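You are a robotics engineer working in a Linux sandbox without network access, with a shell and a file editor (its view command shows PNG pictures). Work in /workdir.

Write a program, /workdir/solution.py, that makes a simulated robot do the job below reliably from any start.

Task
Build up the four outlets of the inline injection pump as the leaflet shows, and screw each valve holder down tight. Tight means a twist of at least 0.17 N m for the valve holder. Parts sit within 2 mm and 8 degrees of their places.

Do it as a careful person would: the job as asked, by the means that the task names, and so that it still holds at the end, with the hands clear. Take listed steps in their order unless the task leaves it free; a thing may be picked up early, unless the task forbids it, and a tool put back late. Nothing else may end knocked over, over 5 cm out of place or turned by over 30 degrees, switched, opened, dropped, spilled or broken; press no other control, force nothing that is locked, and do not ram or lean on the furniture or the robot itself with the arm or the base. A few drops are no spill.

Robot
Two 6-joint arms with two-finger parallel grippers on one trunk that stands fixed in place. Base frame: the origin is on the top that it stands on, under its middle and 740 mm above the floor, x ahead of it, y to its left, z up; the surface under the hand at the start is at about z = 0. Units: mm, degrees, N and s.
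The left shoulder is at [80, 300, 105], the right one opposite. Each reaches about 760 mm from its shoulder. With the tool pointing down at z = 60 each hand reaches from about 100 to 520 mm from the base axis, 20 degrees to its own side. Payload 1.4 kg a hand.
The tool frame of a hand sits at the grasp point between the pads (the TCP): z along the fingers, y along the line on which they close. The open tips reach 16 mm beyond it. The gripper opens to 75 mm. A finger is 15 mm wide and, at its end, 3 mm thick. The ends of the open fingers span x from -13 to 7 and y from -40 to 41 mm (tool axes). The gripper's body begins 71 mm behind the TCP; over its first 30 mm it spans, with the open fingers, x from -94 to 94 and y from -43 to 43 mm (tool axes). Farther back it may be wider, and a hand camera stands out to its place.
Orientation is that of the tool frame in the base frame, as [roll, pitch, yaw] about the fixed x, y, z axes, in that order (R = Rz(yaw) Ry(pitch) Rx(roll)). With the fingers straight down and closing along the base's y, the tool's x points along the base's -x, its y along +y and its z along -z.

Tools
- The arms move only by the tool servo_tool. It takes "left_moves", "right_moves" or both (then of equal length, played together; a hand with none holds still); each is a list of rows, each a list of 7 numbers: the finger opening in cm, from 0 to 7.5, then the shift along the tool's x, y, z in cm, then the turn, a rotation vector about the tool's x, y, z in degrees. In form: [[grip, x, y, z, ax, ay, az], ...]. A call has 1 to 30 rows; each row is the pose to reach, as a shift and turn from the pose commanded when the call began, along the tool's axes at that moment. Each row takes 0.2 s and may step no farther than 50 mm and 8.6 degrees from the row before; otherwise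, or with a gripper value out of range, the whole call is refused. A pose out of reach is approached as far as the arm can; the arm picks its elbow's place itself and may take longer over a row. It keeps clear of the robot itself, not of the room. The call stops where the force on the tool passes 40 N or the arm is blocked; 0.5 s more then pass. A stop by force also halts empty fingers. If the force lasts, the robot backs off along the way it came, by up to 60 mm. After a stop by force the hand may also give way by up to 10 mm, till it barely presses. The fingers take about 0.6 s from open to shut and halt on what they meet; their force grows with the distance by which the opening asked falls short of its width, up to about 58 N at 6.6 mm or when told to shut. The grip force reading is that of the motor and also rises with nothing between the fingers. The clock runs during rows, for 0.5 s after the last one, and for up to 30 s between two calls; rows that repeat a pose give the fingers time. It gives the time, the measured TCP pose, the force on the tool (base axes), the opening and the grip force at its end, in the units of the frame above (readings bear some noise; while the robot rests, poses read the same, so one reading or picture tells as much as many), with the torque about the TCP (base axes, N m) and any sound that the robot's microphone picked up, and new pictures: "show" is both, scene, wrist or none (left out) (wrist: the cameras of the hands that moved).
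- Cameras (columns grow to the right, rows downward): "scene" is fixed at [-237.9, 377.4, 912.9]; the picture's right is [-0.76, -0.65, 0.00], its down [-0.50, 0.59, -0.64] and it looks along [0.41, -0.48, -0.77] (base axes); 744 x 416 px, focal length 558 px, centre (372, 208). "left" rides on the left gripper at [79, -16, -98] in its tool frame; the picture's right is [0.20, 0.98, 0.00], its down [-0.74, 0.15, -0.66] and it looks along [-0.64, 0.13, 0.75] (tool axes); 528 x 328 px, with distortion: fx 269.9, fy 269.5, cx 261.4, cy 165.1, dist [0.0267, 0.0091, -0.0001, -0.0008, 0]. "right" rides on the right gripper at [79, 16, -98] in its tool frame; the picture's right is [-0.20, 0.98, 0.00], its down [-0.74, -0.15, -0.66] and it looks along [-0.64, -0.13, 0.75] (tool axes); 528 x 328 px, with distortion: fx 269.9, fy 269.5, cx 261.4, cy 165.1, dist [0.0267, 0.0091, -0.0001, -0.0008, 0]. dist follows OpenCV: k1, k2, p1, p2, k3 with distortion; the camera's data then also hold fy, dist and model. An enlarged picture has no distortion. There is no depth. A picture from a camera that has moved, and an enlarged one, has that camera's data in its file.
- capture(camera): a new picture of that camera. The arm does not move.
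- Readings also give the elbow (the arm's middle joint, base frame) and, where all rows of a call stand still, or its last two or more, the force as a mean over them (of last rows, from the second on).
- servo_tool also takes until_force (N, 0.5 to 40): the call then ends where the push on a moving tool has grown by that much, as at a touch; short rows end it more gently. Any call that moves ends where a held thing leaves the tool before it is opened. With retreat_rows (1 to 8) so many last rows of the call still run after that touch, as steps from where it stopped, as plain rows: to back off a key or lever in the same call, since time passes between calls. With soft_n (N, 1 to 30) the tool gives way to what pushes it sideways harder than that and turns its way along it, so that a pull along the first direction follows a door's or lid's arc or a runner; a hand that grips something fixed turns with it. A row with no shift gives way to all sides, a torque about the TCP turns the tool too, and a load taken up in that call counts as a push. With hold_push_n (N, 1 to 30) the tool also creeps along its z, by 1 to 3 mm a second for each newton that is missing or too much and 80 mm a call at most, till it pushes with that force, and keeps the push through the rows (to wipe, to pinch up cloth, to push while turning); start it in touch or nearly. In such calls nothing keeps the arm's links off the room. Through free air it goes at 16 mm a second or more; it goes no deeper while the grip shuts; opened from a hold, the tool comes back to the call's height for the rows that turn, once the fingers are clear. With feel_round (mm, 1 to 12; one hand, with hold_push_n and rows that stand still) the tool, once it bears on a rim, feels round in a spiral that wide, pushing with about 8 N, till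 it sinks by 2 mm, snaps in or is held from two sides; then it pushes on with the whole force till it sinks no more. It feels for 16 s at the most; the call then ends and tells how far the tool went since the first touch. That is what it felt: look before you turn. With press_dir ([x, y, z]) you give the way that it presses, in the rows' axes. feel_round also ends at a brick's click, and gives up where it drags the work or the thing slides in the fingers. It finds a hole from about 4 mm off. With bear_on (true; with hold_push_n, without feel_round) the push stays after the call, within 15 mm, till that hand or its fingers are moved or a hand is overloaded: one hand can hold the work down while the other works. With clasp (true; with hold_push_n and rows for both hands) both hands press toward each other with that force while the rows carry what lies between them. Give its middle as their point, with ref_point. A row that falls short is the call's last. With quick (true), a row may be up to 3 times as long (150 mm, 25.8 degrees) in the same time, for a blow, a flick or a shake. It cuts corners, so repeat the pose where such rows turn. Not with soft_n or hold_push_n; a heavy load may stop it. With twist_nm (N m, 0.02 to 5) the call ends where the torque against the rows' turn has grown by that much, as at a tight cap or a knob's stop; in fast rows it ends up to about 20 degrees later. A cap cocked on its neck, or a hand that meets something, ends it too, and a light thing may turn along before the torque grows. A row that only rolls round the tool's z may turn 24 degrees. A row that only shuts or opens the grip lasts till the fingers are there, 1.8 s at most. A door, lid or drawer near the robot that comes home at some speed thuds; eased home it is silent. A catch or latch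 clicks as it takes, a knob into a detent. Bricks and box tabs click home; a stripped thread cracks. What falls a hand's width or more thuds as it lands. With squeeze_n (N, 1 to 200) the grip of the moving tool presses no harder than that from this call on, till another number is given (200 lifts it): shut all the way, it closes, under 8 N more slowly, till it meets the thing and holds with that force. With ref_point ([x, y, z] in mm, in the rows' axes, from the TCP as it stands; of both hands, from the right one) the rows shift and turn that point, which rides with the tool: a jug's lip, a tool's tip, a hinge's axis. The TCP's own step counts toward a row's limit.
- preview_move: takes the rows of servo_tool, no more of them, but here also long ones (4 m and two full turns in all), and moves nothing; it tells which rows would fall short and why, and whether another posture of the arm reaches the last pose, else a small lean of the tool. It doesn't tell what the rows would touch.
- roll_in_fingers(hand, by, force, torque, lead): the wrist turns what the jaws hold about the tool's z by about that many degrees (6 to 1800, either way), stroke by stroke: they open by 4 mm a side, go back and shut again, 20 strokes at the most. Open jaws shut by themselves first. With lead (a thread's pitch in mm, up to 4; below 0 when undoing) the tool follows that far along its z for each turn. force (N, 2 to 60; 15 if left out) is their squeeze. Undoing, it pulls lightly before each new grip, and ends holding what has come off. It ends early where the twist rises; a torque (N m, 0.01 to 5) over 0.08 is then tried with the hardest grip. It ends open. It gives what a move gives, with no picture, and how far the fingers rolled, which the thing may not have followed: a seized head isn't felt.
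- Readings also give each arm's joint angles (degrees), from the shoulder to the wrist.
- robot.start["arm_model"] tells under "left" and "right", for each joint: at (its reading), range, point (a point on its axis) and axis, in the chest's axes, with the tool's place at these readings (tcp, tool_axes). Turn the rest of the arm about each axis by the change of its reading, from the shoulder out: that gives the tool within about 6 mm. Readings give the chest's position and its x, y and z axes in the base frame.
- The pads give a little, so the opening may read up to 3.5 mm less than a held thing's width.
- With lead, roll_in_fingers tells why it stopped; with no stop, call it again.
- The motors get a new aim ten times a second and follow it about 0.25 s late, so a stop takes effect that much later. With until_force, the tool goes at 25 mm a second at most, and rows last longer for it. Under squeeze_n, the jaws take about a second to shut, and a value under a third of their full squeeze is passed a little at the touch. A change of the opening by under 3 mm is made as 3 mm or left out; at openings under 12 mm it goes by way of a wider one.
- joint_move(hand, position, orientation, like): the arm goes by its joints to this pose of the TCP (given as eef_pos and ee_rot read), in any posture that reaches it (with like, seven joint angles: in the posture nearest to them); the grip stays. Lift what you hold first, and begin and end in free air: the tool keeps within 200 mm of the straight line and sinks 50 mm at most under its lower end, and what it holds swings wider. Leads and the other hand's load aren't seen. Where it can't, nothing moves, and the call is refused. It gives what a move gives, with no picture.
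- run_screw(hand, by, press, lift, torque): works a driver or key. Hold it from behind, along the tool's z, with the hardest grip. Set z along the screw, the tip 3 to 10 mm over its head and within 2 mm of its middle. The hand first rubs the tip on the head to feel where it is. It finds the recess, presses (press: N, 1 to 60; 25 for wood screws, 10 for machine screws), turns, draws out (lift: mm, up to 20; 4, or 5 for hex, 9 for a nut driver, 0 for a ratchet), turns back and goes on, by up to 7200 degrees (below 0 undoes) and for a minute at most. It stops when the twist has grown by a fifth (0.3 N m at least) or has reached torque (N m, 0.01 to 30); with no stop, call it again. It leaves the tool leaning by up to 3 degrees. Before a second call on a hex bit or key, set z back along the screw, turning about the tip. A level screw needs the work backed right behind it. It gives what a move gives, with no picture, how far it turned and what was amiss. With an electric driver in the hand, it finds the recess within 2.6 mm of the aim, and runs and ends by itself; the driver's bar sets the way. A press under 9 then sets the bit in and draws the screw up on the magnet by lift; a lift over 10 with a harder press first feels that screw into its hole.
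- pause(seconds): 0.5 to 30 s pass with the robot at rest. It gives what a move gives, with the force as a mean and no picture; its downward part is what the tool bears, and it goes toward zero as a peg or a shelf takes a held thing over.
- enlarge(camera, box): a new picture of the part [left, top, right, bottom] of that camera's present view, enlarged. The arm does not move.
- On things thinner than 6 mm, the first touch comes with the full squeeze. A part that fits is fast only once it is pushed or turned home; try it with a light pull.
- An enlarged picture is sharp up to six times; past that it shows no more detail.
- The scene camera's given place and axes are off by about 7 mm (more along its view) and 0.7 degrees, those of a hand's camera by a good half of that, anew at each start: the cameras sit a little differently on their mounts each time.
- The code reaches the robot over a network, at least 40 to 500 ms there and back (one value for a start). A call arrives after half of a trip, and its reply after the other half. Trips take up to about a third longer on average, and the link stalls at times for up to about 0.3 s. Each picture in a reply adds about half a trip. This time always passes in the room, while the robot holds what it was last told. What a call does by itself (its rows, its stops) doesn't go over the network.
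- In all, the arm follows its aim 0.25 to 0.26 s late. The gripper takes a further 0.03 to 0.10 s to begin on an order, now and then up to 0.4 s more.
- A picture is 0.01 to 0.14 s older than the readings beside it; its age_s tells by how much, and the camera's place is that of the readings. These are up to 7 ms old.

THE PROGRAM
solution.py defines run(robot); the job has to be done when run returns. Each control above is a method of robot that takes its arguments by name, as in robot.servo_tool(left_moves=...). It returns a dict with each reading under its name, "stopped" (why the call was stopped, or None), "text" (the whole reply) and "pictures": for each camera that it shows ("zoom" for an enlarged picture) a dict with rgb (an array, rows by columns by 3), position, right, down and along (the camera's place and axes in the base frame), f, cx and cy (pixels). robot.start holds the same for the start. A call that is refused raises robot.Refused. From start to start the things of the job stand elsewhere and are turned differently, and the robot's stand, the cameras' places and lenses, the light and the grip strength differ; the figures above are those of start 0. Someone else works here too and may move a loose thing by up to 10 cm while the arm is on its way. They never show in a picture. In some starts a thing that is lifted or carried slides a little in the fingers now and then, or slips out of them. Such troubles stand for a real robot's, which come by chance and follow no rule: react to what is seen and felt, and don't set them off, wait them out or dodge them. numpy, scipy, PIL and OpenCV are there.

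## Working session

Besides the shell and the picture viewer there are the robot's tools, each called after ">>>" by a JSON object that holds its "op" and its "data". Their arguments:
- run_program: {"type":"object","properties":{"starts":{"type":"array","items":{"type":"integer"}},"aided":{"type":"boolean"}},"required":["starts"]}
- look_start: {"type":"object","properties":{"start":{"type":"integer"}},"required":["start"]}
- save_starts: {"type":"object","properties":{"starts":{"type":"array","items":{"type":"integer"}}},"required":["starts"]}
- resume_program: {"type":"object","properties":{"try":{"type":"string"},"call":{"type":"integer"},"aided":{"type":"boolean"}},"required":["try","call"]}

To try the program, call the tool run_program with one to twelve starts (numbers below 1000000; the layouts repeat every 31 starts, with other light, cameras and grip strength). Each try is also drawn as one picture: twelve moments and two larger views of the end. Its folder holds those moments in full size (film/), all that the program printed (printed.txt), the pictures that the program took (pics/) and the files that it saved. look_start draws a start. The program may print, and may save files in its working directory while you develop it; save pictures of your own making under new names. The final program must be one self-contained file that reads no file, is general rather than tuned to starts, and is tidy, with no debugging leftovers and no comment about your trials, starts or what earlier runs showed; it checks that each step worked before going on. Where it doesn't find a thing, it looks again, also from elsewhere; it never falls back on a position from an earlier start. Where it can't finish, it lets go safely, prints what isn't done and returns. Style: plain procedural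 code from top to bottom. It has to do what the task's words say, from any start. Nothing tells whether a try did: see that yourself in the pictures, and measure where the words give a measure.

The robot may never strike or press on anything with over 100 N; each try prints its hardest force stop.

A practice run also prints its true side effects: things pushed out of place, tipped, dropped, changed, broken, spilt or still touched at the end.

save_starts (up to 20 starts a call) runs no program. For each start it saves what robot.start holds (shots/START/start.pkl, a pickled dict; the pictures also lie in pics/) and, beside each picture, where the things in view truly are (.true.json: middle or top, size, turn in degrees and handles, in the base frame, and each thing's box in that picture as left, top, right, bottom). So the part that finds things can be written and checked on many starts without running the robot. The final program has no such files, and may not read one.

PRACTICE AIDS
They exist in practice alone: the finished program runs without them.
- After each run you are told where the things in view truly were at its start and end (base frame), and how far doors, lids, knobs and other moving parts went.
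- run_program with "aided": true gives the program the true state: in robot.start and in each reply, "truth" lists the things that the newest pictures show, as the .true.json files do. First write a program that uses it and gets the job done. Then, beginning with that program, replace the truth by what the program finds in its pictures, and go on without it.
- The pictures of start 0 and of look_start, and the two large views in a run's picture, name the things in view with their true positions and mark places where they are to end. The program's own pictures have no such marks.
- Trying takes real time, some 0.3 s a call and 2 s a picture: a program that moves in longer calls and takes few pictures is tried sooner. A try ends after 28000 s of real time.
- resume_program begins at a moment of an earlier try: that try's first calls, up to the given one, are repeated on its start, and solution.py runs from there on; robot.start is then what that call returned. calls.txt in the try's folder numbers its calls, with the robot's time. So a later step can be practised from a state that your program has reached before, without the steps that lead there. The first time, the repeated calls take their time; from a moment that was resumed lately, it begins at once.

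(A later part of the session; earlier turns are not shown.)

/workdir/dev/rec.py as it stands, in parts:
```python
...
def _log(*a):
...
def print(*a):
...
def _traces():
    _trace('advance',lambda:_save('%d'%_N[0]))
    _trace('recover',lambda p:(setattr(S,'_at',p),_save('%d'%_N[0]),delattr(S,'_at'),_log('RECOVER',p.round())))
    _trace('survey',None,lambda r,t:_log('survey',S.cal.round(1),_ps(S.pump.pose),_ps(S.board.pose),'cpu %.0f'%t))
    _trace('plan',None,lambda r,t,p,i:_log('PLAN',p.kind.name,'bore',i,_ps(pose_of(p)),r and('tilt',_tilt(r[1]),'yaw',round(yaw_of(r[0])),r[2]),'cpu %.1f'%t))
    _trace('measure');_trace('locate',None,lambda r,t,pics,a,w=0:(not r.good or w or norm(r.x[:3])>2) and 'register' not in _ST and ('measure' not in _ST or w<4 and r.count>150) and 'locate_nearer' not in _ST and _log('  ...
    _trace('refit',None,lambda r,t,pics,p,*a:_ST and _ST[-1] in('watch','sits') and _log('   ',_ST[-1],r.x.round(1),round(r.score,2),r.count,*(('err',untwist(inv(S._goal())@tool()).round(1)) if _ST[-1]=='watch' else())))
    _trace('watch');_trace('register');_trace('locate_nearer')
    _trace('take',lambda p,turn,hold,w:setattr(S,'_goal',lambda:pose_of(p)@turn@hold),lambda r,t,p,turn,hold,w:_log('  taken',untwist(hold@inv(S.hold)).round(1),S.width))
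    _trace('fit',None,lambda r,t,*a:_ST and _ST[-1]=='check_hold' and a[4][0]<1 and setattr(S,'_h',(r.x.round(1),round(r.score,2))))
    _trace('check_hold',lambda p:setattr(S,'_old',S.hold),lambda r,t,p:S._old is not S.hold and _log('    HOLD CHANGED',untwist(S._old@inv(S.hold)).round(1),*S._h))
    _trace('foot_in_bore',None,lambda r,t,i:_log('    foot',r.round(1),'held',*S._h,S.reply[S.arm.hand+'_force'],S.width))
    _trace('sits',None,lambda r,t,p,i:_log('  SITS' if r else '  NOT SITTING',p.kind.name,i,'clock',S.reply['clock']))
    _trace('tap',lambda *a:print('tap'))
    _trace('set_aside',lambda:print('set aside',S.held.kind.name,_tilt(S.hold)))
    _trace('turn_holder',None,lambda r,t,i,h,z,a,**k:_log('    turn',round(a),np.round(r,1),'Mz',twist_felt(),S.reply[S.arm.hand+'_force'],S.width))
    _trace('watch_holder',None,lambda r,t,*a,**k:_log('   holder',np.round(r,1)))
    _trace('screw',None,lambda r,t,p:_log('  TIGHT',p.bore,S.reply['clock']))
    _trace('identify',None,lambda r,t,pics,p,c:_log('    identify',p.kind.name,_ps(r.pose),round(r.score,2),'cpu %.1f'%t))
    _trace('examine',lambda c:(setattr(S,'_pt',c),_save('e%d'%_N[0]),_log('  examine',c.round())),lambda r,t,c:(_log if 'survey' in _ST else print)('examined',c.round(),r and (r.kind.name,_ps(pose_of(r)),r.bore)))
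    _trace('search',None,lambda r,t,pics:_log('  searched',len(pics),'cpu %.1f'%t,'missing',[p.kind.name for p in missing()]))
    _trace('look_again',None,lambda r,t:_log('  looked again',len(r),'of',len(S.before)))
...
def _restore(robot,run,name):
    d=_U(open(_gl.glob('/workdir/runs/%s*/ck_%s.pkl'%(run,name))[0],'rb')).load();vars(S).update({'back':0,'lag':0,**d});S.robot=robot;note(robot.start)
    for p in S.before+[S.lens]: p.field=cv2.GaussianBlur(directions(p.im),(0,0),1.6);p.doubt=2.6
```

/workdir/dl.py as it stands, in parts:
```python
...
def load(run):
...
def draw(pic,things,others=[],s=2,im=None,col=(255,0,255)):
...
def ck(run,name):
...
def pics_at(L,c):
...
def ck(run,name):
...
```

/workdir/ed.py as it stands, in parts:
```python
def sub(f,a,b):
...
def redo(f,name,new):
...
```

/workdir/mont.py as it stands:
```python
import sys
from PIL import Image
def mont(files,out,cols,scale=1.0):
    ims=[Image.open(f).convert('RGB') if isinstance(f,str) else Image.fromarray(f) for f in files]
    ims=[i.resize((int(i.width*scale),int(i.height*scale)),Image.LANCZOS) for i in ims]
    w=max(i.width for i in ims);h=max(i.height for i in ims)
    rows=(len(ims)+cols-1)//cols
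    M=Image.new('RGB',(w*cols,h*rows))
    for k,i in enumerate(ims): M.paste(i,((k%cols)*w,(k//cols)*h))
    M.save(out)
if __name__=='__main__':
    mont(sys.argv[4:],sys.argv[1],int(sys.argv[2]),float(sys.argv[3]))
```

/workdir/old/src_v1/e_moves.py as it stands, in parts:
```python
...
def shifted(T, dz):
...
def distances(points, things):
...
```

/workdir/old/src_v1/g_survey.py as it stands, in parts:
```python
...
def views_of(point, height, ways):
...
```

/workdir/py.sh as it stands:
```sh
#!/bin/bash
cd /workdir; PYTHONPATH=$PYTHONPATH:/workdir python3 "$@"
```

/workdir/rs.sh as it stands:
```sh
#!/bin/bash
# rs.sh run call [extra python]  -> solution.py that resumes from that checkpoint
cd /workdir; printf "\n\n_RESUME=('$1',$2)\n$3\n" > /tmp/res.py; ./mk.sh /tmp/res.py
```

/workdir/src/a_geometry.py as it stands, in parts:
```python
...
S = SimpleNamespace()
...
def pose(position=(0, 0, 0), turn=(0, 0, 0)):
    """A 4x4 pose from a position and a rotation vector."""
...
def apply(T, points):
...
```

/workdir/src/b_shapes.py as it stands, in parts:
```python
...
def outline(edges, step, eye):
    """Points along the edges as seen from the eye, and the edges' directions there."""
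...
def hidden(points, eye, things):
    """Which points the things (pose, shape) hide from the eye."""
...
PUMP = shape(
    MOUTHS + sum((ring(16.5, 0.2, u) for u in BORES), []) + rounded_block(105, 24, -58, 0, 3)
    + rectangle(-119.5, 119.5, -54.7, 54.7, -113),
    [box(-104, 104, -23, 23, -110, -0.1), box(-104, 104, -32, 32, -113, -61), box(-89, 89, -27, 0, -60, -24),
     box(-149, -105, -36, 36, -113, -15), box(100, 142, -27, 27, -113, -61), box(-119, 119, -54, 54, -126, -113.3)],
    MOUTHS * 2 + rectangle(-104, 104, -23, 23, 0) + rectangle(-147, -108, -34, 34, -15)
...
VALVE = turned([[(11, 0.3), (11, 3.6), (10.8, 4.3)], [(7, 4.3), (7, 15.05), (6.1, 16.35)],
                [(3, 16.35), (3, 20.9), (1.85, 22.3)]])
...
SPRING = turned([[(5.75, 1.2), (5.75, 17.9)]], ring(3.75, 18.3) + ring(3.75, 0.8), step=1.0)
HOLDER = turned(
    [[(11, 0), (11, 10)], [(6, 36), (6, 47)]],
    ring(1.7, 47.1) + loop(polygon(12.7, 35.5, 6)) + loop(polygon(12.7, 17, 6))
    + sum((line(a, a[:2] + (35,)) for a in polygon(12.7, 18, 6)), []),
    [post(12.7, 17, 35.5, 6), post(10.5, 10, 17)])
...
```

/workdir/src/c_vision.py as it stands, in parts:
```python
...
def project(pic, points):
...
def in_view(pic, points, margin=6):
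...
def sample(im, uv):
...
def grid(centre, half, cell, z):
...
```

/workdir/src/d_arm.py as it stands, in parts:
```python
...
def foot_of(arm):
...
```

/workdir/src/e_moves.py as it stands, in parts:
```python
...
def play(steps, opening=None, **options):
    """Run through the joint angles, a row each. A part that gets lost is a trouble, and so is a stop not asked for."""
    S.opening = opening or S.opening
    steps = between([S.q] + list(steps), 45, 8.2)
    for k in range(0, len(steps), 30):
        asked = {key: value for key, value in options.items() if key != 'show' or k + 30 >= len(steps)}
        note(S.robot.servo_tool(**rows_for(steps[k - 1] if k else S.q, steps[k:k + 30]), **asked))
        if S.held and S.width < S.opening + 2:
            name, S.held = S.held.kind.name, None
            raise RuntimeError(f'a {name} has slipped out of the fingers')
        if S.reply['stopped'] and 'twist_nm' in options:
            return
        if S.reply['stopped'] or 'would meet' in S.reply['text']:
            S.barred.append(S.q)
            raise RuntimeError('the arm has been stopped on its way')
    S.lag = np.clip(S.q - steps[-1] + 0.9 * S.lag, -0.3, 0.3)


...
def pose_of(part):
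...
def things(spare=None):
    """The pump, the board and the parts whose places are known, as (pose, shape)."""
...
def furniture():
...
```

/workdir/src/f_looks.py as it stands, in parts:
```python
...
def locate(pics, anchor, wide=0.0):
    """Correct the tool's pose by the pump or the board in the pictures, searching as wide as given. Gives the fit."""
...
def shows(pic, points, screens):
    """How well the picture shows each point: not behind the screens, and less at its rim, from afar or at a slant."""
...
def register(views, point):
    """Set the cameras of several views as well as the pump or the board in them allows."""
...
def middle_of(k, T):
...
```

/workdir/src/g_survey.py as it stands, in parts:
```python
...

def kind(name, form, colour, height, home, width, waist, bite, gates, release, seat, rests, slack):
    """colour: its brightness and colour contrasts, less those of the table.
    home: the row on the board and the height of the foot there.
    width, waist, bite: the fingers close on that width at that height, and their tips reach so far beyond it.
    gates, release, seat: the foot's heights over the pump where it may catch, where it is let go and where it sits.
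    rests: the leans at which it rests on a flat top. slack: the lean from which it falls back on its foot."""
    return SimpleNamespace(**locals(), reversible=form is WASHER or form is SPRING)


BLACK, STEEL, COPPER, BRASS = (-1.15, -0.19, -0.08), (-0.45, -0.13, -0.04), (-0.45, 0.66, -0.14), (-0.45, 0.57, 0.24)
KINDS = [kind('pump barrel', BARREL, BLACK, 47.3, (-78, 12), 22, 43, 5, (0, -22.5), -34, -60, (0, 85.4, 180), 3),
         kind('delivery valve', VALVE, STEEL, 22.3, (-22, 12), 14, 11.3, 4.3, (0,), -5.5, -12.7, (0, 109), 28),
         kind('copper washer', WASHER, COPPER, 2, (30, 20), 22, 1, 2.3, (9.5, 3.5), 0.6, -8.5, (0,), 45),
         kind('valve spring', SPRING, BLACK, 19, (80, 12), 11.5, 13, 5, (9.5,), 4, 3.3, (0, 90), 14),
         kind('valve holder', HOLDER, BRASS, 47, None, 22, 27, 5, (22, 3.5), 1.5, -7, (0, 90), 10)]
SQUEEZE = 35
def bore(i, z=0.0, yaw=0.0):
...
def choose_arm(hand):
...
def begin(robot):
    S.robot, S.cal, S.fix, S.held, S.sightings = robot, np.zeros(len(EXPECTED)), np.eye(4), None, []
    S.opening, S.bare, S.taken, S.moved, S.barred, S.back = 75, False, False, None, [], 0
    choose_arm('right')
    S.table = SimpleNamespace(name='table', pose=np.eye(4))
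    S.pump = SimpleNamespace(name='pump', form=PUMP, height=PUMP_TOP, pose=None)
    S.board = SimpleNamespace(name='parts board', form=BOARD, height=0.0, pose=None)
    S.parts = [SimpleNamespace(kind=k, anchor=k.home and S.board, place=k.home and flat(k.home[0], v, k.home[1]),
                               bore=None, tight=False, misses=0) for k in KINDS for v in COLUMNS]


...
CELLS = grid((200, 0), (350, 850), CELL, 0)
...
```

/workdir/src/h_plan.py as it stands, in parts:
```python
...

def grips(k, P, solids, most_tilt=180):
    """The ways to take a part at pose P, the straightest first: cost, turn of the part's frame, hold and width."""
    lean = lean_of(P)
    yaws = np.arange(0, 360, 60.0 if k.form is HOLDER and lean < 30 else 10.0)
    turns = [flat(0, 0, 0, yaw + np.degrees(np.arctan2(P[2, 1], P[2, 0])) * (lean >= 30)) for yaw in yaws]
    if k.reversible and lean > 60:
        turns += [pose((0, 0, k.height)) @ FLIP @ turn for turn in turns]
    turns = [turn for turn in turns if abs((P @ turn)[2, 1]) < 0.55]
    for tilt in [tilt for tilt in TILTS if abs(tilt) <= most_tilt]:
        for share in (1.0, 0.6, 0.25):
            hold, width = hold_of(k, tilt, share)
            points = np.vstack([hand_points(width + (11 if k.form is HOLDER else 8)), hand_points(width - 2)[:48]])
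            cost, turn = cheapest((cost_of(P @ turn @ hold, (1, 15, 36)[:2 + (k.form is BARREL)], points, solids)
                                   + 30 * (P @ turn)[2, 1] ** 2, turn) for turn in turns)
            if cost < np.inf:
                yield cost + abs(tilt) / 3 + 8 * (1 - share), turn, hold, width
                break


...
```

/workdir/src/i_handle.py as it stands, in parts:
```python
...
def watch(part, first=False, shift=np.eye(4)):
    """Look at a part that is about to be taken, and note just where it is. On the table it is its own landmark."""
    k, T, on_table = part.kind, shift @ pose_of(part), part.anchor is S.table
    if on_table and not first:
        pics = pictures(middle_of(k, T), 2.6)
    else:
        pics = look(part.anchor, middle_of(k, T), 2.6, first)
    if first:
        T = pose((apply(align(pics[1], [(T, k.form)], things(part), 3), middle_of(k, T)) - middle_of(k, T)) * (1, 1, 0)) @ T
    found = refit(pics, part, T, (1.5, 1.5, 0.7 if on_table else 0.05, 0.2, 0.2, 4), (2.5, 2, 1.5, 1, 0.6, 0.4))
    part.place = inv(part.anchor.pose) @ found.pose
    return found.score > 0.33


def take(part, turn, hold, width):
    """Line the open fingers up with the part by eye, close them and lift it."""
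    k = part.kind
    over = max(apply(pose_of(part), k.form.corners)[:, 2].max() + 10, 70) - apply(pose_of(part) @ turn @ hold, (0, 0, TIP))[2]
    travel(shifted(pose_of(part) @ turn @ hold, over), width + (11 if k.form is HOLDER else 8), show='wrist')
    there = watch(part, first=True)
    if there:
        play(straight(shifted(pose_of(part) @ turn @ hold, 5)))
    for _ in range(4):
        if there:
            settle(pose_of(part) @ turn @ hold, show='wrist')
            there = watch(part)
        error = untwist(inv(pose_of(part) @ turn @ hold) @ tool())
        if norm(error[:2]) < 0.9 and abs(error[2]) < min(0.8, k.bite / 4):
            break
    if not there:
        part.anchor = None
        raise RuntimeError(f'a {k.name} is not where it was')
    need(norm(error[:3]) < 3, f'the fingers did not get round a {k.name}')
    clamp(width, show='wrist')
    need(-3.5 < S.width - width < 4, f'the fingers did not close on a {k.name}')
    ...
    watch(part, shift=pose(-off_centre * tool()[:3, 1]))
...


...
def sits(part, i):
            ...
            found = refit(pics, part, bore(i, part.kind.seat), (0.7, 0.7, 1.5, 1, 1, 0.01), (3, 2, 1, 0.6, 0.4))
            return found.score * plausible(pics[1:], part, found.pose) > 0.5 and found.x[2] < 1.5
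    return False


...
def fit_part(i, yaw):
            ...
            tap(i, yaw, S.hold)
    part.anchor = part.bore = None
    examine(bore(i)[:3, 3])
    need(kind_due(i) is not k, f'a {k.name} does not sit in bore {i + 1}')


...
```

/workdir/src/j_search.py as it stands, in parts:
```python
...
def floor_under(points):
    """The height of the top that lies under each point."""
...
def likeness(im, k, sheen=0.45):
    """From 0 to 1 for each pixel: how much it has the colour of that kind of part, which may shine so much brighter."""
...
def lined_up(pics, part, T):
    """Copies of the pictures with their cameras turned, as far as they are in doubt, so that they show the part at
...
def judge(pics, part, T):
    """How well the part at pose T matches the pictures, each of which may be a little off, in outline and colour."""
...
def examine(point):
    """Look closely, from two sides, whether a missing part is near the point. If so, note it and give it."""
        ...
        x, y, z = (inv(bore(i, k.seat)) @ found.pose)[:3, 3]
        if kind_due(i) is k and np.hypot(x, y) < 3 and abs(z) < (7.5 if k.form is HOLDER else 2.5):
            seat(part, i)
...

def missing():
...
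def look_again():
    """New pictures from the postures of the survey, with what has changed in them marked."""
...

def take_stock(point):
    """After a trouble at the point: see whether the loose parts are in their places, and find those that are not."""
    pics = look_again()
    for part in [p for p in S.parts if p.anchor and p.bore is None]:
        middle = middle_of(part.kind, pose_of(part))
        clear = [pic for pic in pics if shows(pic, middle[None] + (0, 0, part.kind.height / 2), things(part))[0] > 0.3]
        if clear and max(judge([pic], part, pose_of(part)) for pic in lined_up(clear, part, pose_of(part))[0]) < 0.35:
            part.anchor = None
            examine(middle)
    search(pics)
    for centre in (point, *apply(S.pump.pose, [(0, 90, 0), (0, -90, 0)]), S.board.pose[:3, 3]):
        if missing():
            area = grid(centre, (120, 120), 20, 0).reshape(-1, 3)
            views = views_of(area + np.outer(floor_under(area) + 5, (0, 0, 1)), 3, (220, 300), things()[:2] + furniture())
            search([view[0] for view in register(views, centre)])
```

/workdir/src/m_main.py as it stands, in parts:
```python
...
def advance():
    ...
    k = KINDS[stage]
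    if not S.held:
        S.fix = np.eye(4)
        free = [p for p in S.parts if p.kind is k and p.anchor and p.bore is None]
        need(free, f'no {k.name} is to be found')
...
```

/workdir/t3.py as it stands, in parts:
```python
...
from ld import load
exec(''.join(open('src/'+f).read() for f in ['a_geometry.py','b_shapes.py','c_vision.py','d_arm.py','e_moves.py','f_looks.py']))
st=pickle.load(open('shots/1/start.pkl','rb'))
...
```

```bash
cd /workdir; grep -v " ck$" runs/023_start6/detail.txt | cut -c1-150 | grep -v "examine \[" | head -150
```

```text
 719 PLAN copper washer bore 0 (422.8 -403.9 0.2 lean 0 head -0) ('tilt', -4, 'yaw', -80, 22) cpu 3.0
 722     watch [ 0.4 -0.2 -1.3 -0.   0.   0.7] 0.97 222 err [  6.3  -0.2 -69.6  -0.1  -0.4  -0.1]
 725     watch [ 0.5  1.2 -0.  -0.2  0.   0.1] 0.96 214 err [ 1.2  0.9 -0.7 -0.2  0.3 -0.3]
 727     watch [ 0.1  0.  -0.1 -0.1 -0.   0.1] 0.96 214 err [ 0.2  0.3 -0.7 -0.1  0.1 -0.3]
 729     watch [-0.1 -0.1 -0.  -0.1  0.   0.1] 0.96 214 err [ 0.2  0.2 -0.8 -0.1 -0.1 -0.2]
 731     watch [ 0.1  0.2 -0.2 -0.1 -0.   0.1] 0.96 214 err [ 0.3  0.4 -0.6 -0.2  0.2 -0.1]
 733     watch [-0.4  1.1  0.3 -0.1  0.  -0.1] 0.95 152 err [ 1.3  0.4 -1.  -0.3  0.6 -0.1]
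 734   taken [ 0.2 -0.2 -0.7 -0.3 -0.7 -0.1] 19.9
 740     foot [-0.1 -0.1 11.8] held [ 0.3 -0.1 -0.5  0.1 -0.4 -0. ] 0.91 [0.8, 0.1, 0.9] 19.9
 742     foot [-0.3 -0.2  7.3] held [ 0.3 -0.1 -0.5  0.2 -0.7 -0. ] 0.93 [-0.4, -0.6, 0.1] 19.9
 744     foot [0.  0.9 5.5] held [ 0.3 -0.1 -0.5  0.2 -0.7 -0. ] 0.93 [-0.5, -0.6, -0.8] 19.9
 746     foot [-0.  -1.   4.6] held [ 0.3 -0.1 -0.4  0.3 -0.7 -0. ] 0.93 [0.6, -0.1, -0.4] 19.9
 748     foot [ 0.4 -0.1  2.4] held [ 0.2 -0.1 -0.3  0.2 -0.5 -0. ] 0.93 [-0.1, 0.9, 0.4] 19.9
 751     foot [-0.9  1.   5.6] held [ 0.2 -0.1 -0.4  0.3 -0.5 -0. ] 0.93 [-1.6, 0.9, 0.3] 19.9
 753     foot [-0.3 -0.7  5.8] held [ 0.3 -0.1 -0.5  0.3 -0.6 -0. ] 0.93 [-0.3, 1.1, -0.5] 19.9
 755     foot [-0.3 -0.7  2.2] held [ 0.3 -0.1 -0.5  0.2 -0.8 -0. ] 0.93 [-0.2, -0.3, 0.0] 19.9
 758     foot [-0.1  1.5  5.9] held [ 0.3 -0.  -0.4  0.2 -0.5 -0. ] 0.92 [1.0, -0.7, -0.1] 19.9
 760     foot [-0.8  0.2  0.4] held [ 0.  -0.   0.1  0.  -1.2  0. ] 0.93 [0.5, -1.1, 0.0] 19.9
 766     sits [-0.5  0.2 -0.7 -0.  -0.1  0. ] 0.83 26
 766   SITS copper washer 0 clock 1506.2
 766 PLAN valve spring bore 3 (235.6 -346.1 12.3 lean 0 head -94) ('tilt', -4, 'yaw', 170, 11.5) cpu 0.7
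 770     watch [ 0.   0.  -0.   0.1 -0.1  0. ] 0.89 198 err [  2.6   0.4 -48.7  -0.1   0.   -0.2]
 773     watch [ 0.   0.   0.   0.  -0.1 -0. ] 0.85 196 err [-0.6 -0.7  0.7 -0.3  0.2  0.1]
 775     watch [ 0.   0.  -0.   0.  -0.1 -0. ] 0.85 196 err [-0.3 -0.7  0.3  0.2 -0.2  0. ]
 777     watch [-0.2  0.1 -0.   0.  -0.1 -0.1] 0.76 98 err [-0.3 -0.1  0.4 -0.  -0.2  0.1]
 778   taken [-0.3  0.   0.4 -0.1  0.2 -0.1] 10.8
 783     foot [-0.1  0.8 11.7] held [ 0.1 -0.3 -0.3 -0.2 -0.2  0. ] 0.65 [-0.5, 1.1, -1.0] 10.5
 785     foot [-0.5  0.4  5.3] held [-0.1 -0.2 -0.3 -0.3  0.6 -0. ] 0.7 [0.8, -0.6, 0.2] 10.5
 792     sits [ 0.4  0.3  2.2  1.1 -0.7  0. ] 0.76 194
 792   NOT SITTING valve spring 3 clock 1553.3
 799     identify valve spring (287.2 -599.9 129.4 lean 0 head -86) 0.67 cpu 1.9
 799 ## examined [ 287. -600.  126.] ('valve spring', '(286.7 -599.8 128.9 lean 0 head -86)', 3)
 799 PLAN valve spring bore 2 (280.6 -348.6 12.3 lean 0 head -94) ('tilt', -4, 'yaw', 170, 11.5) cpu 0.7
 802     watch [0. 0. 0. 0. 0. 0.] 0.0 0 err [  2.3   0.8 -50.2  -0.2  -0.   -0.1]
 802 ## Trouble: a valve spring is not where it was.
 802 RECOVER [ 280. -347.   71.]
 841   looked again 15 of 15
 841   searched 15 cpu 0.8 missing ['valve spring']
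 854     identify valve spring (83.4 -251.6 5.7 lean 90 head -174) 0.23 cpu 0.9
 854 ## examined [  85. -260.   26.] None
 860     identify valve spring (59.5 -258.0 5.5 lean 90 head 4) 0.25 cpu 0.8
 860 ## examined [  75. -240.   26.] None
 868     identify valve spring (81.5 -260.3 6.0 lean 90 head -104) 0.25 cpu 0.8
 868 ## examined [  60. -255.   26.] None
 874     identify valve spring (45.3 -221.0 5.9 lean 90 head 92) 0.3 cpu 0.8
 874 ## examined [  55. -235.    8.] None
 881     identify valve spring (23.8 -283.7 5.8 lean 90 head -173) 0.21 cpu 0.8
 881 ## examined [  40. -260.    8.] None
 884 ## Trouble: the arm has been stopped on its way.
 884 RECOVER [  99. -194.   64.]
 922   looked again 15 of 15
 922   searched 15 cpu 0.8 missing ['valve spring']
 934     identify valve spring (65.8 -219.2 5.6 lean 90 head 95) 0.31 cpu 0.8
 934 ## examined [  55. -230.    8.] None
 941     identify valve spring (20.0 -202.8 6.2 lean 90 head -86) 0.25 cpu 0.8
 941 ## examined [  35. -225.   26.] None
 949     identify valve spring (21.5 -251.5 5.5 lean 90 head -175) 0.25 cpu 0.8
 949 ## examined [  40. -245.    8.] None
 955     identify valve spring (64.8 -217.3 5.7 lean 90 head 4) 0.27 cpu 0.8
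 955 ## examined [  70. -245.    8.] None
 961     identify valve spring (59.8 -219.8 5.9 lean 90 head 94) 0.28 cpu 0.8
 961 ## examined [  50. -210.   26.] None
 968     identify valve spring (6.1 -283.1 6.1 lean 90 head -38) 0.24 cpu 0.8
 968 ## examined [  35. -265.    8.] None
 968   searched 3 cpu 19.2 missing ['valve spring']
 983     identify valve spring (311.1 -437.2 17.8 lean 90 head 6) 0.52 cpu 2.3
 983 ## examined [ 300. -435.   73.] ('valve spring', '(311.1 -437.2 17.8 lean 90 head 6)', None)
 983   searched 3 cpu 4.0 missing []
 983 PLAN valve spring bore 2 (325.5 -351.5 12.3 lean 0 head -94) ('tilt', 0, 'yaw', 110, 11.5) cpu 0.4
 986     watch [-0.   0.  -0.   0.1 -0.   0. ] 0.91 198 err [  0.7  -0.  -50.9   0.2  -0.    0.2]
 989     watch [ 0.   0.  -0.  -0.1 -0.  -0.4] 0.87 196 err [-0.1  0.1  0.4 -0.2  0.  -0.1]
 991     watch [ 0.1 -0.1 -0.   0.1 -0.1  0. ] 0.83 88 err [-0.  -0.1  0.5 -0.4  0.  -0.4]
 992   taken [ 0.  -0.   0.4 -0.3 -0.1 -0.4] 10.1
 997     foot [-0.2  0.3 11.7] held [-0.2 -0.   0.   0.3 -0.1  0. ] 0.68 [-0.2, -0.8, -0.1] 10.1
 999     foot [0.1 0.3 6.7] held [-0.2 -0.1 -0.   0.3  0.1  0. ] 0.68 [0.4, -0.6, 0.9] 10.1
1006     sits [ 0.1  0.2  2.8  2.5 -0.7 -0. ] 0.72 194
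1006   NOT SITTING valve spring 2 clock 2072.2
1013     identify valve spring (283.2 -550.1 134.6 lean 0 head -85) 0.71 cpu 1.8
1013 ## examined [ 283. -549.  126.] ('valve spring', '(283.2 -550.1 134.6 lean 0 head -85)', None)
1013 ## Trouble: a valve spring does not sit in bore 3.
1013 RECOVER [ 336. -587.  196.]
1050   looked again 15 of 15
1050   searched 15 cpu 0.0 missing []
1050 PLAN valve spring bore 2 (311.4 -436.5 17.8 lean 90 head 6) ('tilt', 63, 'yaw', -10, 11.5) cpu 2.7
1053     watch [-0.4  1.3 -0.1  0.  -0.   4.2] 0.52 46 err [ 22.2  -7.7 -46.6   2.4  -4.9   2.3]
1056     watch [0. 0. 0. 0. 0. 0.] 0.0 0 err [-1.3 -0.2 -0.6  0.1 -0.3 -0.3]
1056 ## Trouble: a valve spring is not where it was.
1056 RECOVER [ 320. -435.   16.]
1094   looked again 15 of 15
1094   searched 15 cpu 0.7 missing ['valve spring']
1106     identify valve spring (95.3 -308.4 5.9 lean 90 head 168) 0.26 cpu 0.8
1106 ## examined [  90. -330.   26.] None
1112     identify valve spring (77.7 -284.1 5.5 lean 90 head -149) 0.26 cpu 0.8
1112 ## examined [  90. -270.   26.] None
1120     identify valve spring (311.5 -436.9 17.6 lean 90 head 4) 0.55 cpu 2.2
1120 ## examined [ 300. -430.   73.] ('valve spring', '(311.5 -436.9 17.6 lean 90 head 4)', None)
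1120   searched 3 cpu 13.9 missing []
1120 PLAN valve spring bore 2 (311.5 -436.9 17.6 lean 90 head 4) ('tilt', 63, 'yaw', -10, 11.5) cpu 2.7
1123     watch [0. 0. 0. 0. 0. 0.] 0.0 0 err [ 23.9  -8.1 -47.6   2.3  -5.1   2.5]
1123 ## Trouble: a valve spring is not where it was.
1123 RECOVER [ 326. -436.   70.]
1161   looked again 15 of 15
1161   searched 15 cpu 0.7 missing ['valve spring']
1173     identify valve spring (85.5 -300.1 3.7 lean 68 head -178) 0.28 cpu 0.7
1173 ## examined [  95. -325.   26.] None
1179     identify valve spring (280.2 -348.2 12.0 lean 0 head -0) 0.82 cpu 1.2
1179 ## examined [ 280. -350.   20.] ('valve spring', '(280.2 -348.2 12.0 lean 0 head -0)', None)
1179   searched 3 cpu 5.0 missing []
1179 PLAN valve spring bore 2 (280.2 -348.2 12.0 lean 0 head -0) ('tilt', -4, 'yaw', 80, 11.5) cpu 0.8
1183     watch [0. 0. 0. 0. 0. 0.] 0.0 0 err [  2.9   0.6 -50.3  -0.4   0.    0.1]
1183 ## Trouble: a valve spring is not where it was.
1183 RECOVER [ 280. -348.   70.]
1183 ## dev limit
1183 ## clock 2542.9 pics 244 real s 1063 cpu 131
```

```bash
cd /workdir && cat > /tmp/a.py <<'EOF'
from dl import *
run='023_start6';L=load(run);S.robot=SimpleNamespace(start=load('022_start6')[0][2]);begin(S.robot);ims=[]
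ck(run,'799');S.fix=np.eye(4);pics=pics_at(L,801);locate(pics,S.board);part=[p for p in S.parts if p.kind.form is SPRING and p.bore is None][0]
ims+=[draw(p,things()[1:],s=1) for p in pics]
T=pose_of(part);pts,_=outline(SPRING.edges,1,apply(inv(T),pics[0].camera[:3,3]));pts=apply(T,pts)
print(in_view(pics[1],pts).mean(),hidden(pts,pics[1].camera[:3,3],pics[1].cover).mean(),[(n,hidden(pts,pics[1].camera[:3,3],[t]).mean().round(2)) for n,t in enumerate(things(part)) if hidden(pts,pics[1].camera[:3,3],[t]).any()],S.width)
for c,i,name in ((791,3,'e792'),(1005,2,'e1006')):
    ck(run,name);S.fix=np.eye(4);pics=pics_at(L,c);f=locate(pics,S.pump);print(f.x.round(2),f.score);k=KINDS[3]
    ims.append(draw(pics[1],[(bore(i,k.seat),k.form),(S.pump.pose,PUMP),(bore(i,KINDS[1].seat),VALVE)],s=1))
ims+=[p.rgb for p in pics_at(L,1122)]+[p.rgb for p in pics_at(L,1119)]
mont(ims,'/tmp/m1.png',4,.9)
for c in (883,884): print(L[c][0],L[c][2]['text'][:400])
EOF
./py.sh /tmp/a.py
```

```text
1.0 0.0 [(0, np.float64(1.0))] 19.6
[ 1.05 -0.87 -0.35  0.15 -0.03 -0.15] 0.9083935404783074
[ 0.9  -1.04 -0.02  0.25 -0.09 -0.08] 0.9295694772100165
preview_move every row is in reach
servo_tool clock: 1774.2
left_eef_pos: [399.7, 297.1, 120.8]
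left_ee_rot: [-179.7, 0.4, -179.9]
left_force: [-1.0, -0.3, -1.1]
left_moment: [-0.03, 0.0, -0.04]
left_width: 74.9
left_grip_force: 0.0
left_joint angles: [0.3, 24.7, 0.0, 75.3, 79.6, 89.7, 0.4]
left_elbow: [189.9, 299.1, 345.1]
right_eef_pos: [104.8, -182.8, 76.9]
right_ee_rot: [-179.3, -22.1, -72.6]
right_force: [-1.3, -1.2, 0.1]
right_moment: [
```

View /tmp/m1.png

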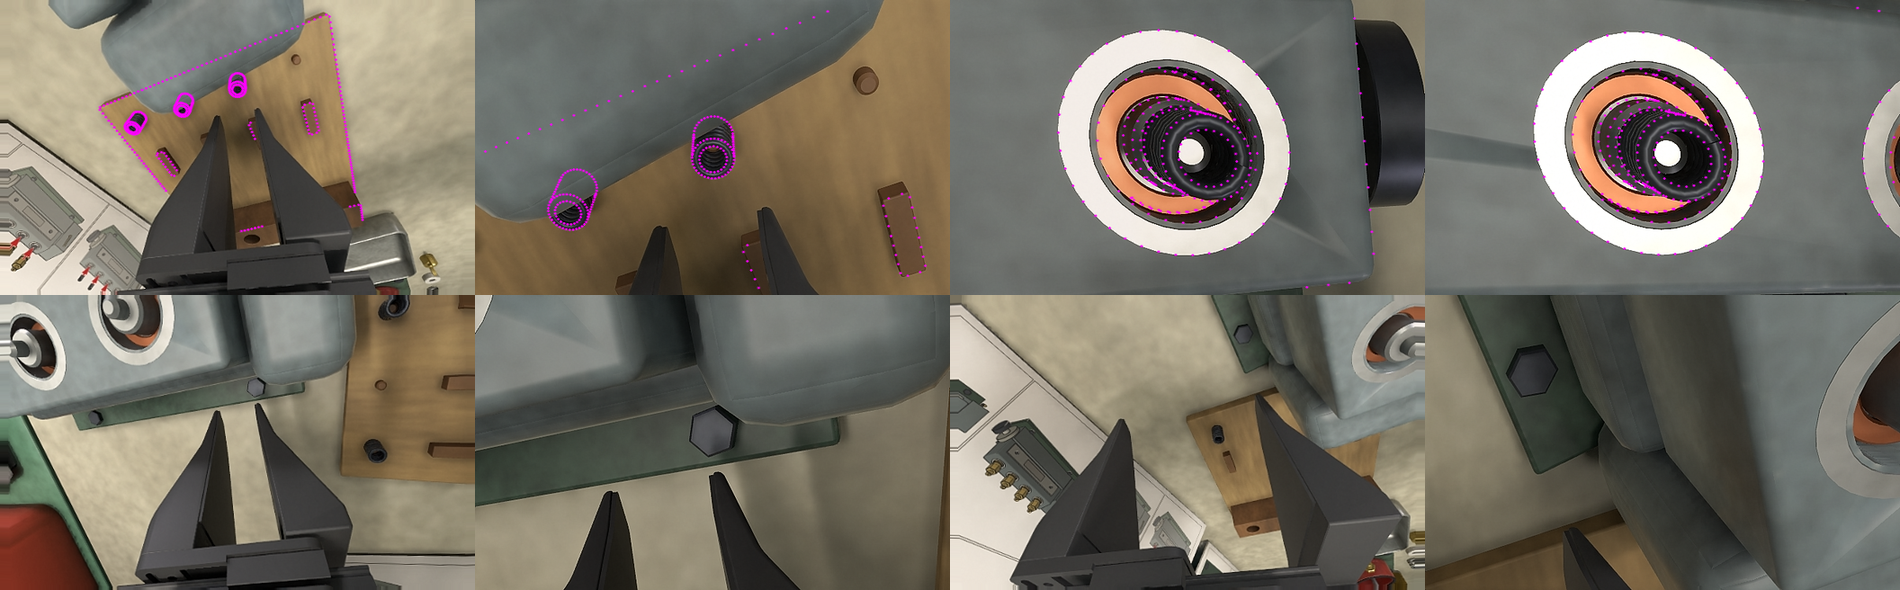

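```bash
cd /workdir && cat > /tmp/a.py <<'EOF'
from dl import *
L=load('023_start6');print([l for l in L[884][2]['text'].split('\n') if 'meet' in l or 'stop' in l],L[884][2]['right_joint angles'])
EOF
./py.sh /tmp/a.py; python3 - <<'EOF'
from ed import *
sub('g_survey.py',"gates, release, seat, rests, slack):","gates, release, seat, play, rests, slack):")
sub('g_survey.py',"""    rests: the leans""","""    play: how much higher it may seem in a picture and still be in place.
    rests: the leans""")
sub('g_survey.py',"-34, -60, (0, 85.4, 180), 3)","-34, -60, 2.5, (0, 85.4, 180), 3)")
sub('g_survey.py',"-5.5, -12.7, (0, 109), 28)","-5.5, -12.7, 2, (0, 109), 28)")
sub('g_survey.py',"0.6, -8.5, (0,), 45)","0.6, -8.5, 2, (0,), 45)")
sub('g_survey.py',"4, 3.3, (0, 90), 14)","4, 3.3, 7.5, (0, 90), 14)")
sub('g_survey.py',"1.5, -7, (0, 90), 10)","1.5, -7, 7.5, (0, 90), 10)")
sub('i_handle.py',"and found.x[2] < 1.5","and found.x[2] < part.kind.play")
sub('j_search.py',"and abs(z) < (7.5 if k.form is HOLDER else 2.5):","and -5 < z < k.play:")
sub('i_handle.py',"    return found.score > 0.33\n","    return found.score > 0.33 or found.count < 20\n")
sub('h_plan.py',"""def grips(k, P, solids, most_tilt=180):""",'''def out_of_sight(k, P, T):
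    """The share of a part at pose P that pump or board hide from the camera as the tool comes down to pose T."""
    top = apply(P, k.form.corners[::7] + (0, 0, 0.5))
    return np.mean([hidden(top, apply(shifted(T, height), S.camera[:3, 3]), things()[:1]) for height in (0, 50)])


def grips(k, P, solids, most_tilt=180):''')
sub('h_plan.py',"that pump or board hide","that the pump hides")
sub('h_plan.py',"""                                   + 30 * (P @ turn)[2, 1] ** 2, turn) for turn in turns)""",
"""                                   + 30 * (P @ turn)[2, 1] ** 2 + 20 * out_of_sight(k, P, P @ turn @ hold), turn)
                                  for turn in turns)""")
redo('j_search.py','suspect','''
def likelihood(pics, k, places):
    """For each place, how much the pictures show something new there that has the colour of that kind of part."""
    total, count = 0, 0.2
    for pic in pics:
        new = likeness(pic.im, k) * pic.changed
        for T, form in things()[2:]:
            corners = apply(T, form.middle + 1.15 * (form.corners - form.middle))
            if in_view(pic, corners[0], -60) and corners[:, 2].max() > floor_under(T[None, :3, 3])[0]:
                cv2.fillConvexPoly(new, cv2.convexHull(project(pic, corners).astype('i4')), 0)
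        weight = shows(pic, places, things() + furniture())
        total += weight * sample(cv2.GaussianBlur(new, (0, 0), 5), project(pic, places).reshape(2, -1, 2)).ravel()
        count += weight
    return total / count
''')
redo('j_search.py','search','''
def search(pics, searched=()):
    """Examine the likeliest places for the missing parts, apart from those that pictures already searched show well."""
    cells = CELLS[(norm(CELLS - foot_of(S.arm), axis=2) < 560) & (CELLS[..., 0] > -40)]
    cells = cells[distances(cells + (0, 0, 4), furniture()) > 10]
    cells[:, 2] = floor_under(cells)
    for k in KINDS:
        places, in_vain = np.vstack([cells + (0, 0, z) for z in (min(k.height, 8), min(k.height + 8, 26))]), 0
        open_to_doubt = np.ones(len(places))
        for pic in searched if any(p.kind is k and p.place is not None for p in missing()) else ():
            open_to_doubt *= (1 - shows(pic, places, things() + furniture())) ** 3
        while in_vain < 5 and any(p.kind is k for p in missing()):
            heat = likelihood(pics, k, places) * open_to_doubt
            if heat.max() < 0.05:
                break
            point = places[heat.argmax()]
            if not examine(point):
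                open_to_doubt[norm(places[:, :2] - point[:2], axis=1) < 20] = 0
                in_vain += 1
''')
redo('j_search.py','take_stock','''
def take_stock(point):
    """After a trouble at the point: see whether the loose parts are in their places, and find those that are not."""
    pics = look_again()
    for part in [p for p in S.parts if p.anchor and p.bore is None]:
        T = pose_of(part)
        clear = [pic for pic in pics if shows(pic, apply(T, [(0, 0, part.kind.height)]), things(part))[0] > 0.3]
        if clear and max(judge([pic], part, T) for pic in lined_up(clear, part, T)[0]) < 0.35:
            part.anchor = None
            examine(middle_of(part.kind, T))
    search(pics)
    for centre in (point, *apply(S.pump.pose, [(0, 90, 0), (0, -90, 0)]), S.board.pose[:3, 3]):
        if missing():
            area = grid(centre, (140, 140), 20, 0).reshape(-1, 3)
            views = views_of(area + np.outer(floor_under(area) + 5, (0, 0, 1)), 3, (220, 300), things()[:2] + furniture())
            search([view[0] for view in register(views, centre)], pics)
''')
sub('i_handle.py',"""    if not there:
        part.anchor = None
        raise RuntimeError(f'a {k.name} is not where it was')
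""","""    if not there:
        part.anchor, S.last_seen = None, middle_of(k, pose_of(part))
        raise RuntimeError(f'a {k.name} is not where it was')
""")
sub('i_handle.py',"""        part.anchor = part.bore = None
        raise RuntimeError('a valve holder is not in its bore')""","""        part.anchor, part.bore, S.last_seen = None, None, middle_of(part.kind, pose_of(part))
        raise RuntimeError('a valve holder is not in its bore')""")
sub('m_main.py',"""    if not S.held:
        take_stock(point)
""","""    if S.last_seen is not None and missing():
        place, S.last_seen = S.last_seen, None
        examine(place)
    if not S.held and (missing() or S.knocked):
        S.knocked = False
        take_stock(point)
""")
sub('e_moves.py',"""            S.barred.append(S.q)
            raise RuntimeError('the arm has""","""            S.barred.append(S.q)
            S.knocked = bool(S.reply['stopped'])
            raise RuntimeError('the arm has""")
sub('g_survey.py',"    choose_arm('right')\n","    S.last_seen, S.knocked = None, False\n    choose_arm('right')\n")
sub('/workdir/dev/rec.py',"{'back':0,'lag':0,**d}","{'back':0,'lag':0,'last_seen':None,'knocked':False,**d}")
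sub('/workdir/dev/rec.py',"lambda r,t,pics:_log('  searched'","lambda r,t,pics,*a:_log('  searched'")
EOF
./rs.sh 023_start6 799 ""
```

```text
["right hand out of reach, approached as far as the arm can: row 15 (row 15: the arm would meet the robot's body; short by 6.0 mm and 2.0 degrees)"] [86.8, -3.5, 0.0, 126.9, 77.2, 98.3, -19.2]
1983 solution.py
```

>>> {"op": "resume_program", "data": {"try": "023_start6", "call": 799}}

```text
start 6: the program ran to its end; ended at 2500 s after 466 calls; force stops 0; side effects: none; picture: runs/024_start6/film.png
truly, at the start (base frame, mm): pump barrel middle [266.0, -202.0, 36.0], turned -98.0 degrees; delivery valve middle [258.0, -258.0, 23.0], turned -98.0 degrees; copper washer middle [251.0, -309.0, 21.0], turned -98.0 degrees; valve spring middle [244.0, -359.0, 22.0], turned -98.0 degrees; pump barrel middle [310.0, -208.0, 36.0], turned -98.0 degrees; delivery valve middle [302.0, -264.0, 23.0], turned -98.0 degrees; copper washer middle [295.0, -315.0, 21.0], turned -98.0 degrees; pump barrel middle [355.0, -215.0, 36.0], turned -98.0 degrees; delivery valve middle [347.0, -270.0, 23.0], turned -98.0 degrees; copper washer middle [340.0, -322.0, 21.0], turned -98.0 degrees; valve spring middle [333.0, -371.0, 22.0], turned -98.0 degrees; pump barrel middle [399.0, -221.0, 36.0], turned -98.0 degrees; delivery valve middle [392.0, -276.0, 23.0], turned -98.0 degrees; copper washer middle [384.0, -328.0, 21.0], turned -98.0 degrees; valve spring middle [377.0, -377.0, 22.0], turned -98.0 degrees; valve holder middle [126.0, -482.0, 24.0], turned -60.0 degrees
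truly, at the end (base frame, mm): valve holder middle [275.0, -615.0, 142.0], turned -39.0 degrees; valve holder middle [275.0, -565.0, 142.0], turned 18.0 degrees; valve holder middle [275.0, -515.0, 142.0], turned -46.0 degrees; valve holder middle [275.0, -465.0, 142.0], turned 12.0 degrees; filter lid middle [325.0, 190.0, 29.0], turned -90.0 degrees; parts board middle [322.0, -289.0, 22.0], turned -98.0 degrees; yellow filter element middle [225.0, 190.0, 25.0], turned -90.0 degrees; element spring middle [180.0, 125.0, 8.0], turned -90.0 degrees; fuel filter leaflet middle [594.0, 60.0, 133.0], turned -90.0 degrees; scrap tray middle [265.0, -70.0, 15.0], turned -90.0 degrees; nylon sealing washer middle [180.0, 75.0, 4.0], turned -90.0 degrees; injection pump leaflet middle [586.0, -404.0, 133.0], turned -87.0 degrees; wing nut middle [180.0, 10.0, 10.0], turned -90.0 degrees
1265 clock 2499.6 pics 203 real s 1122 cpu 53
```

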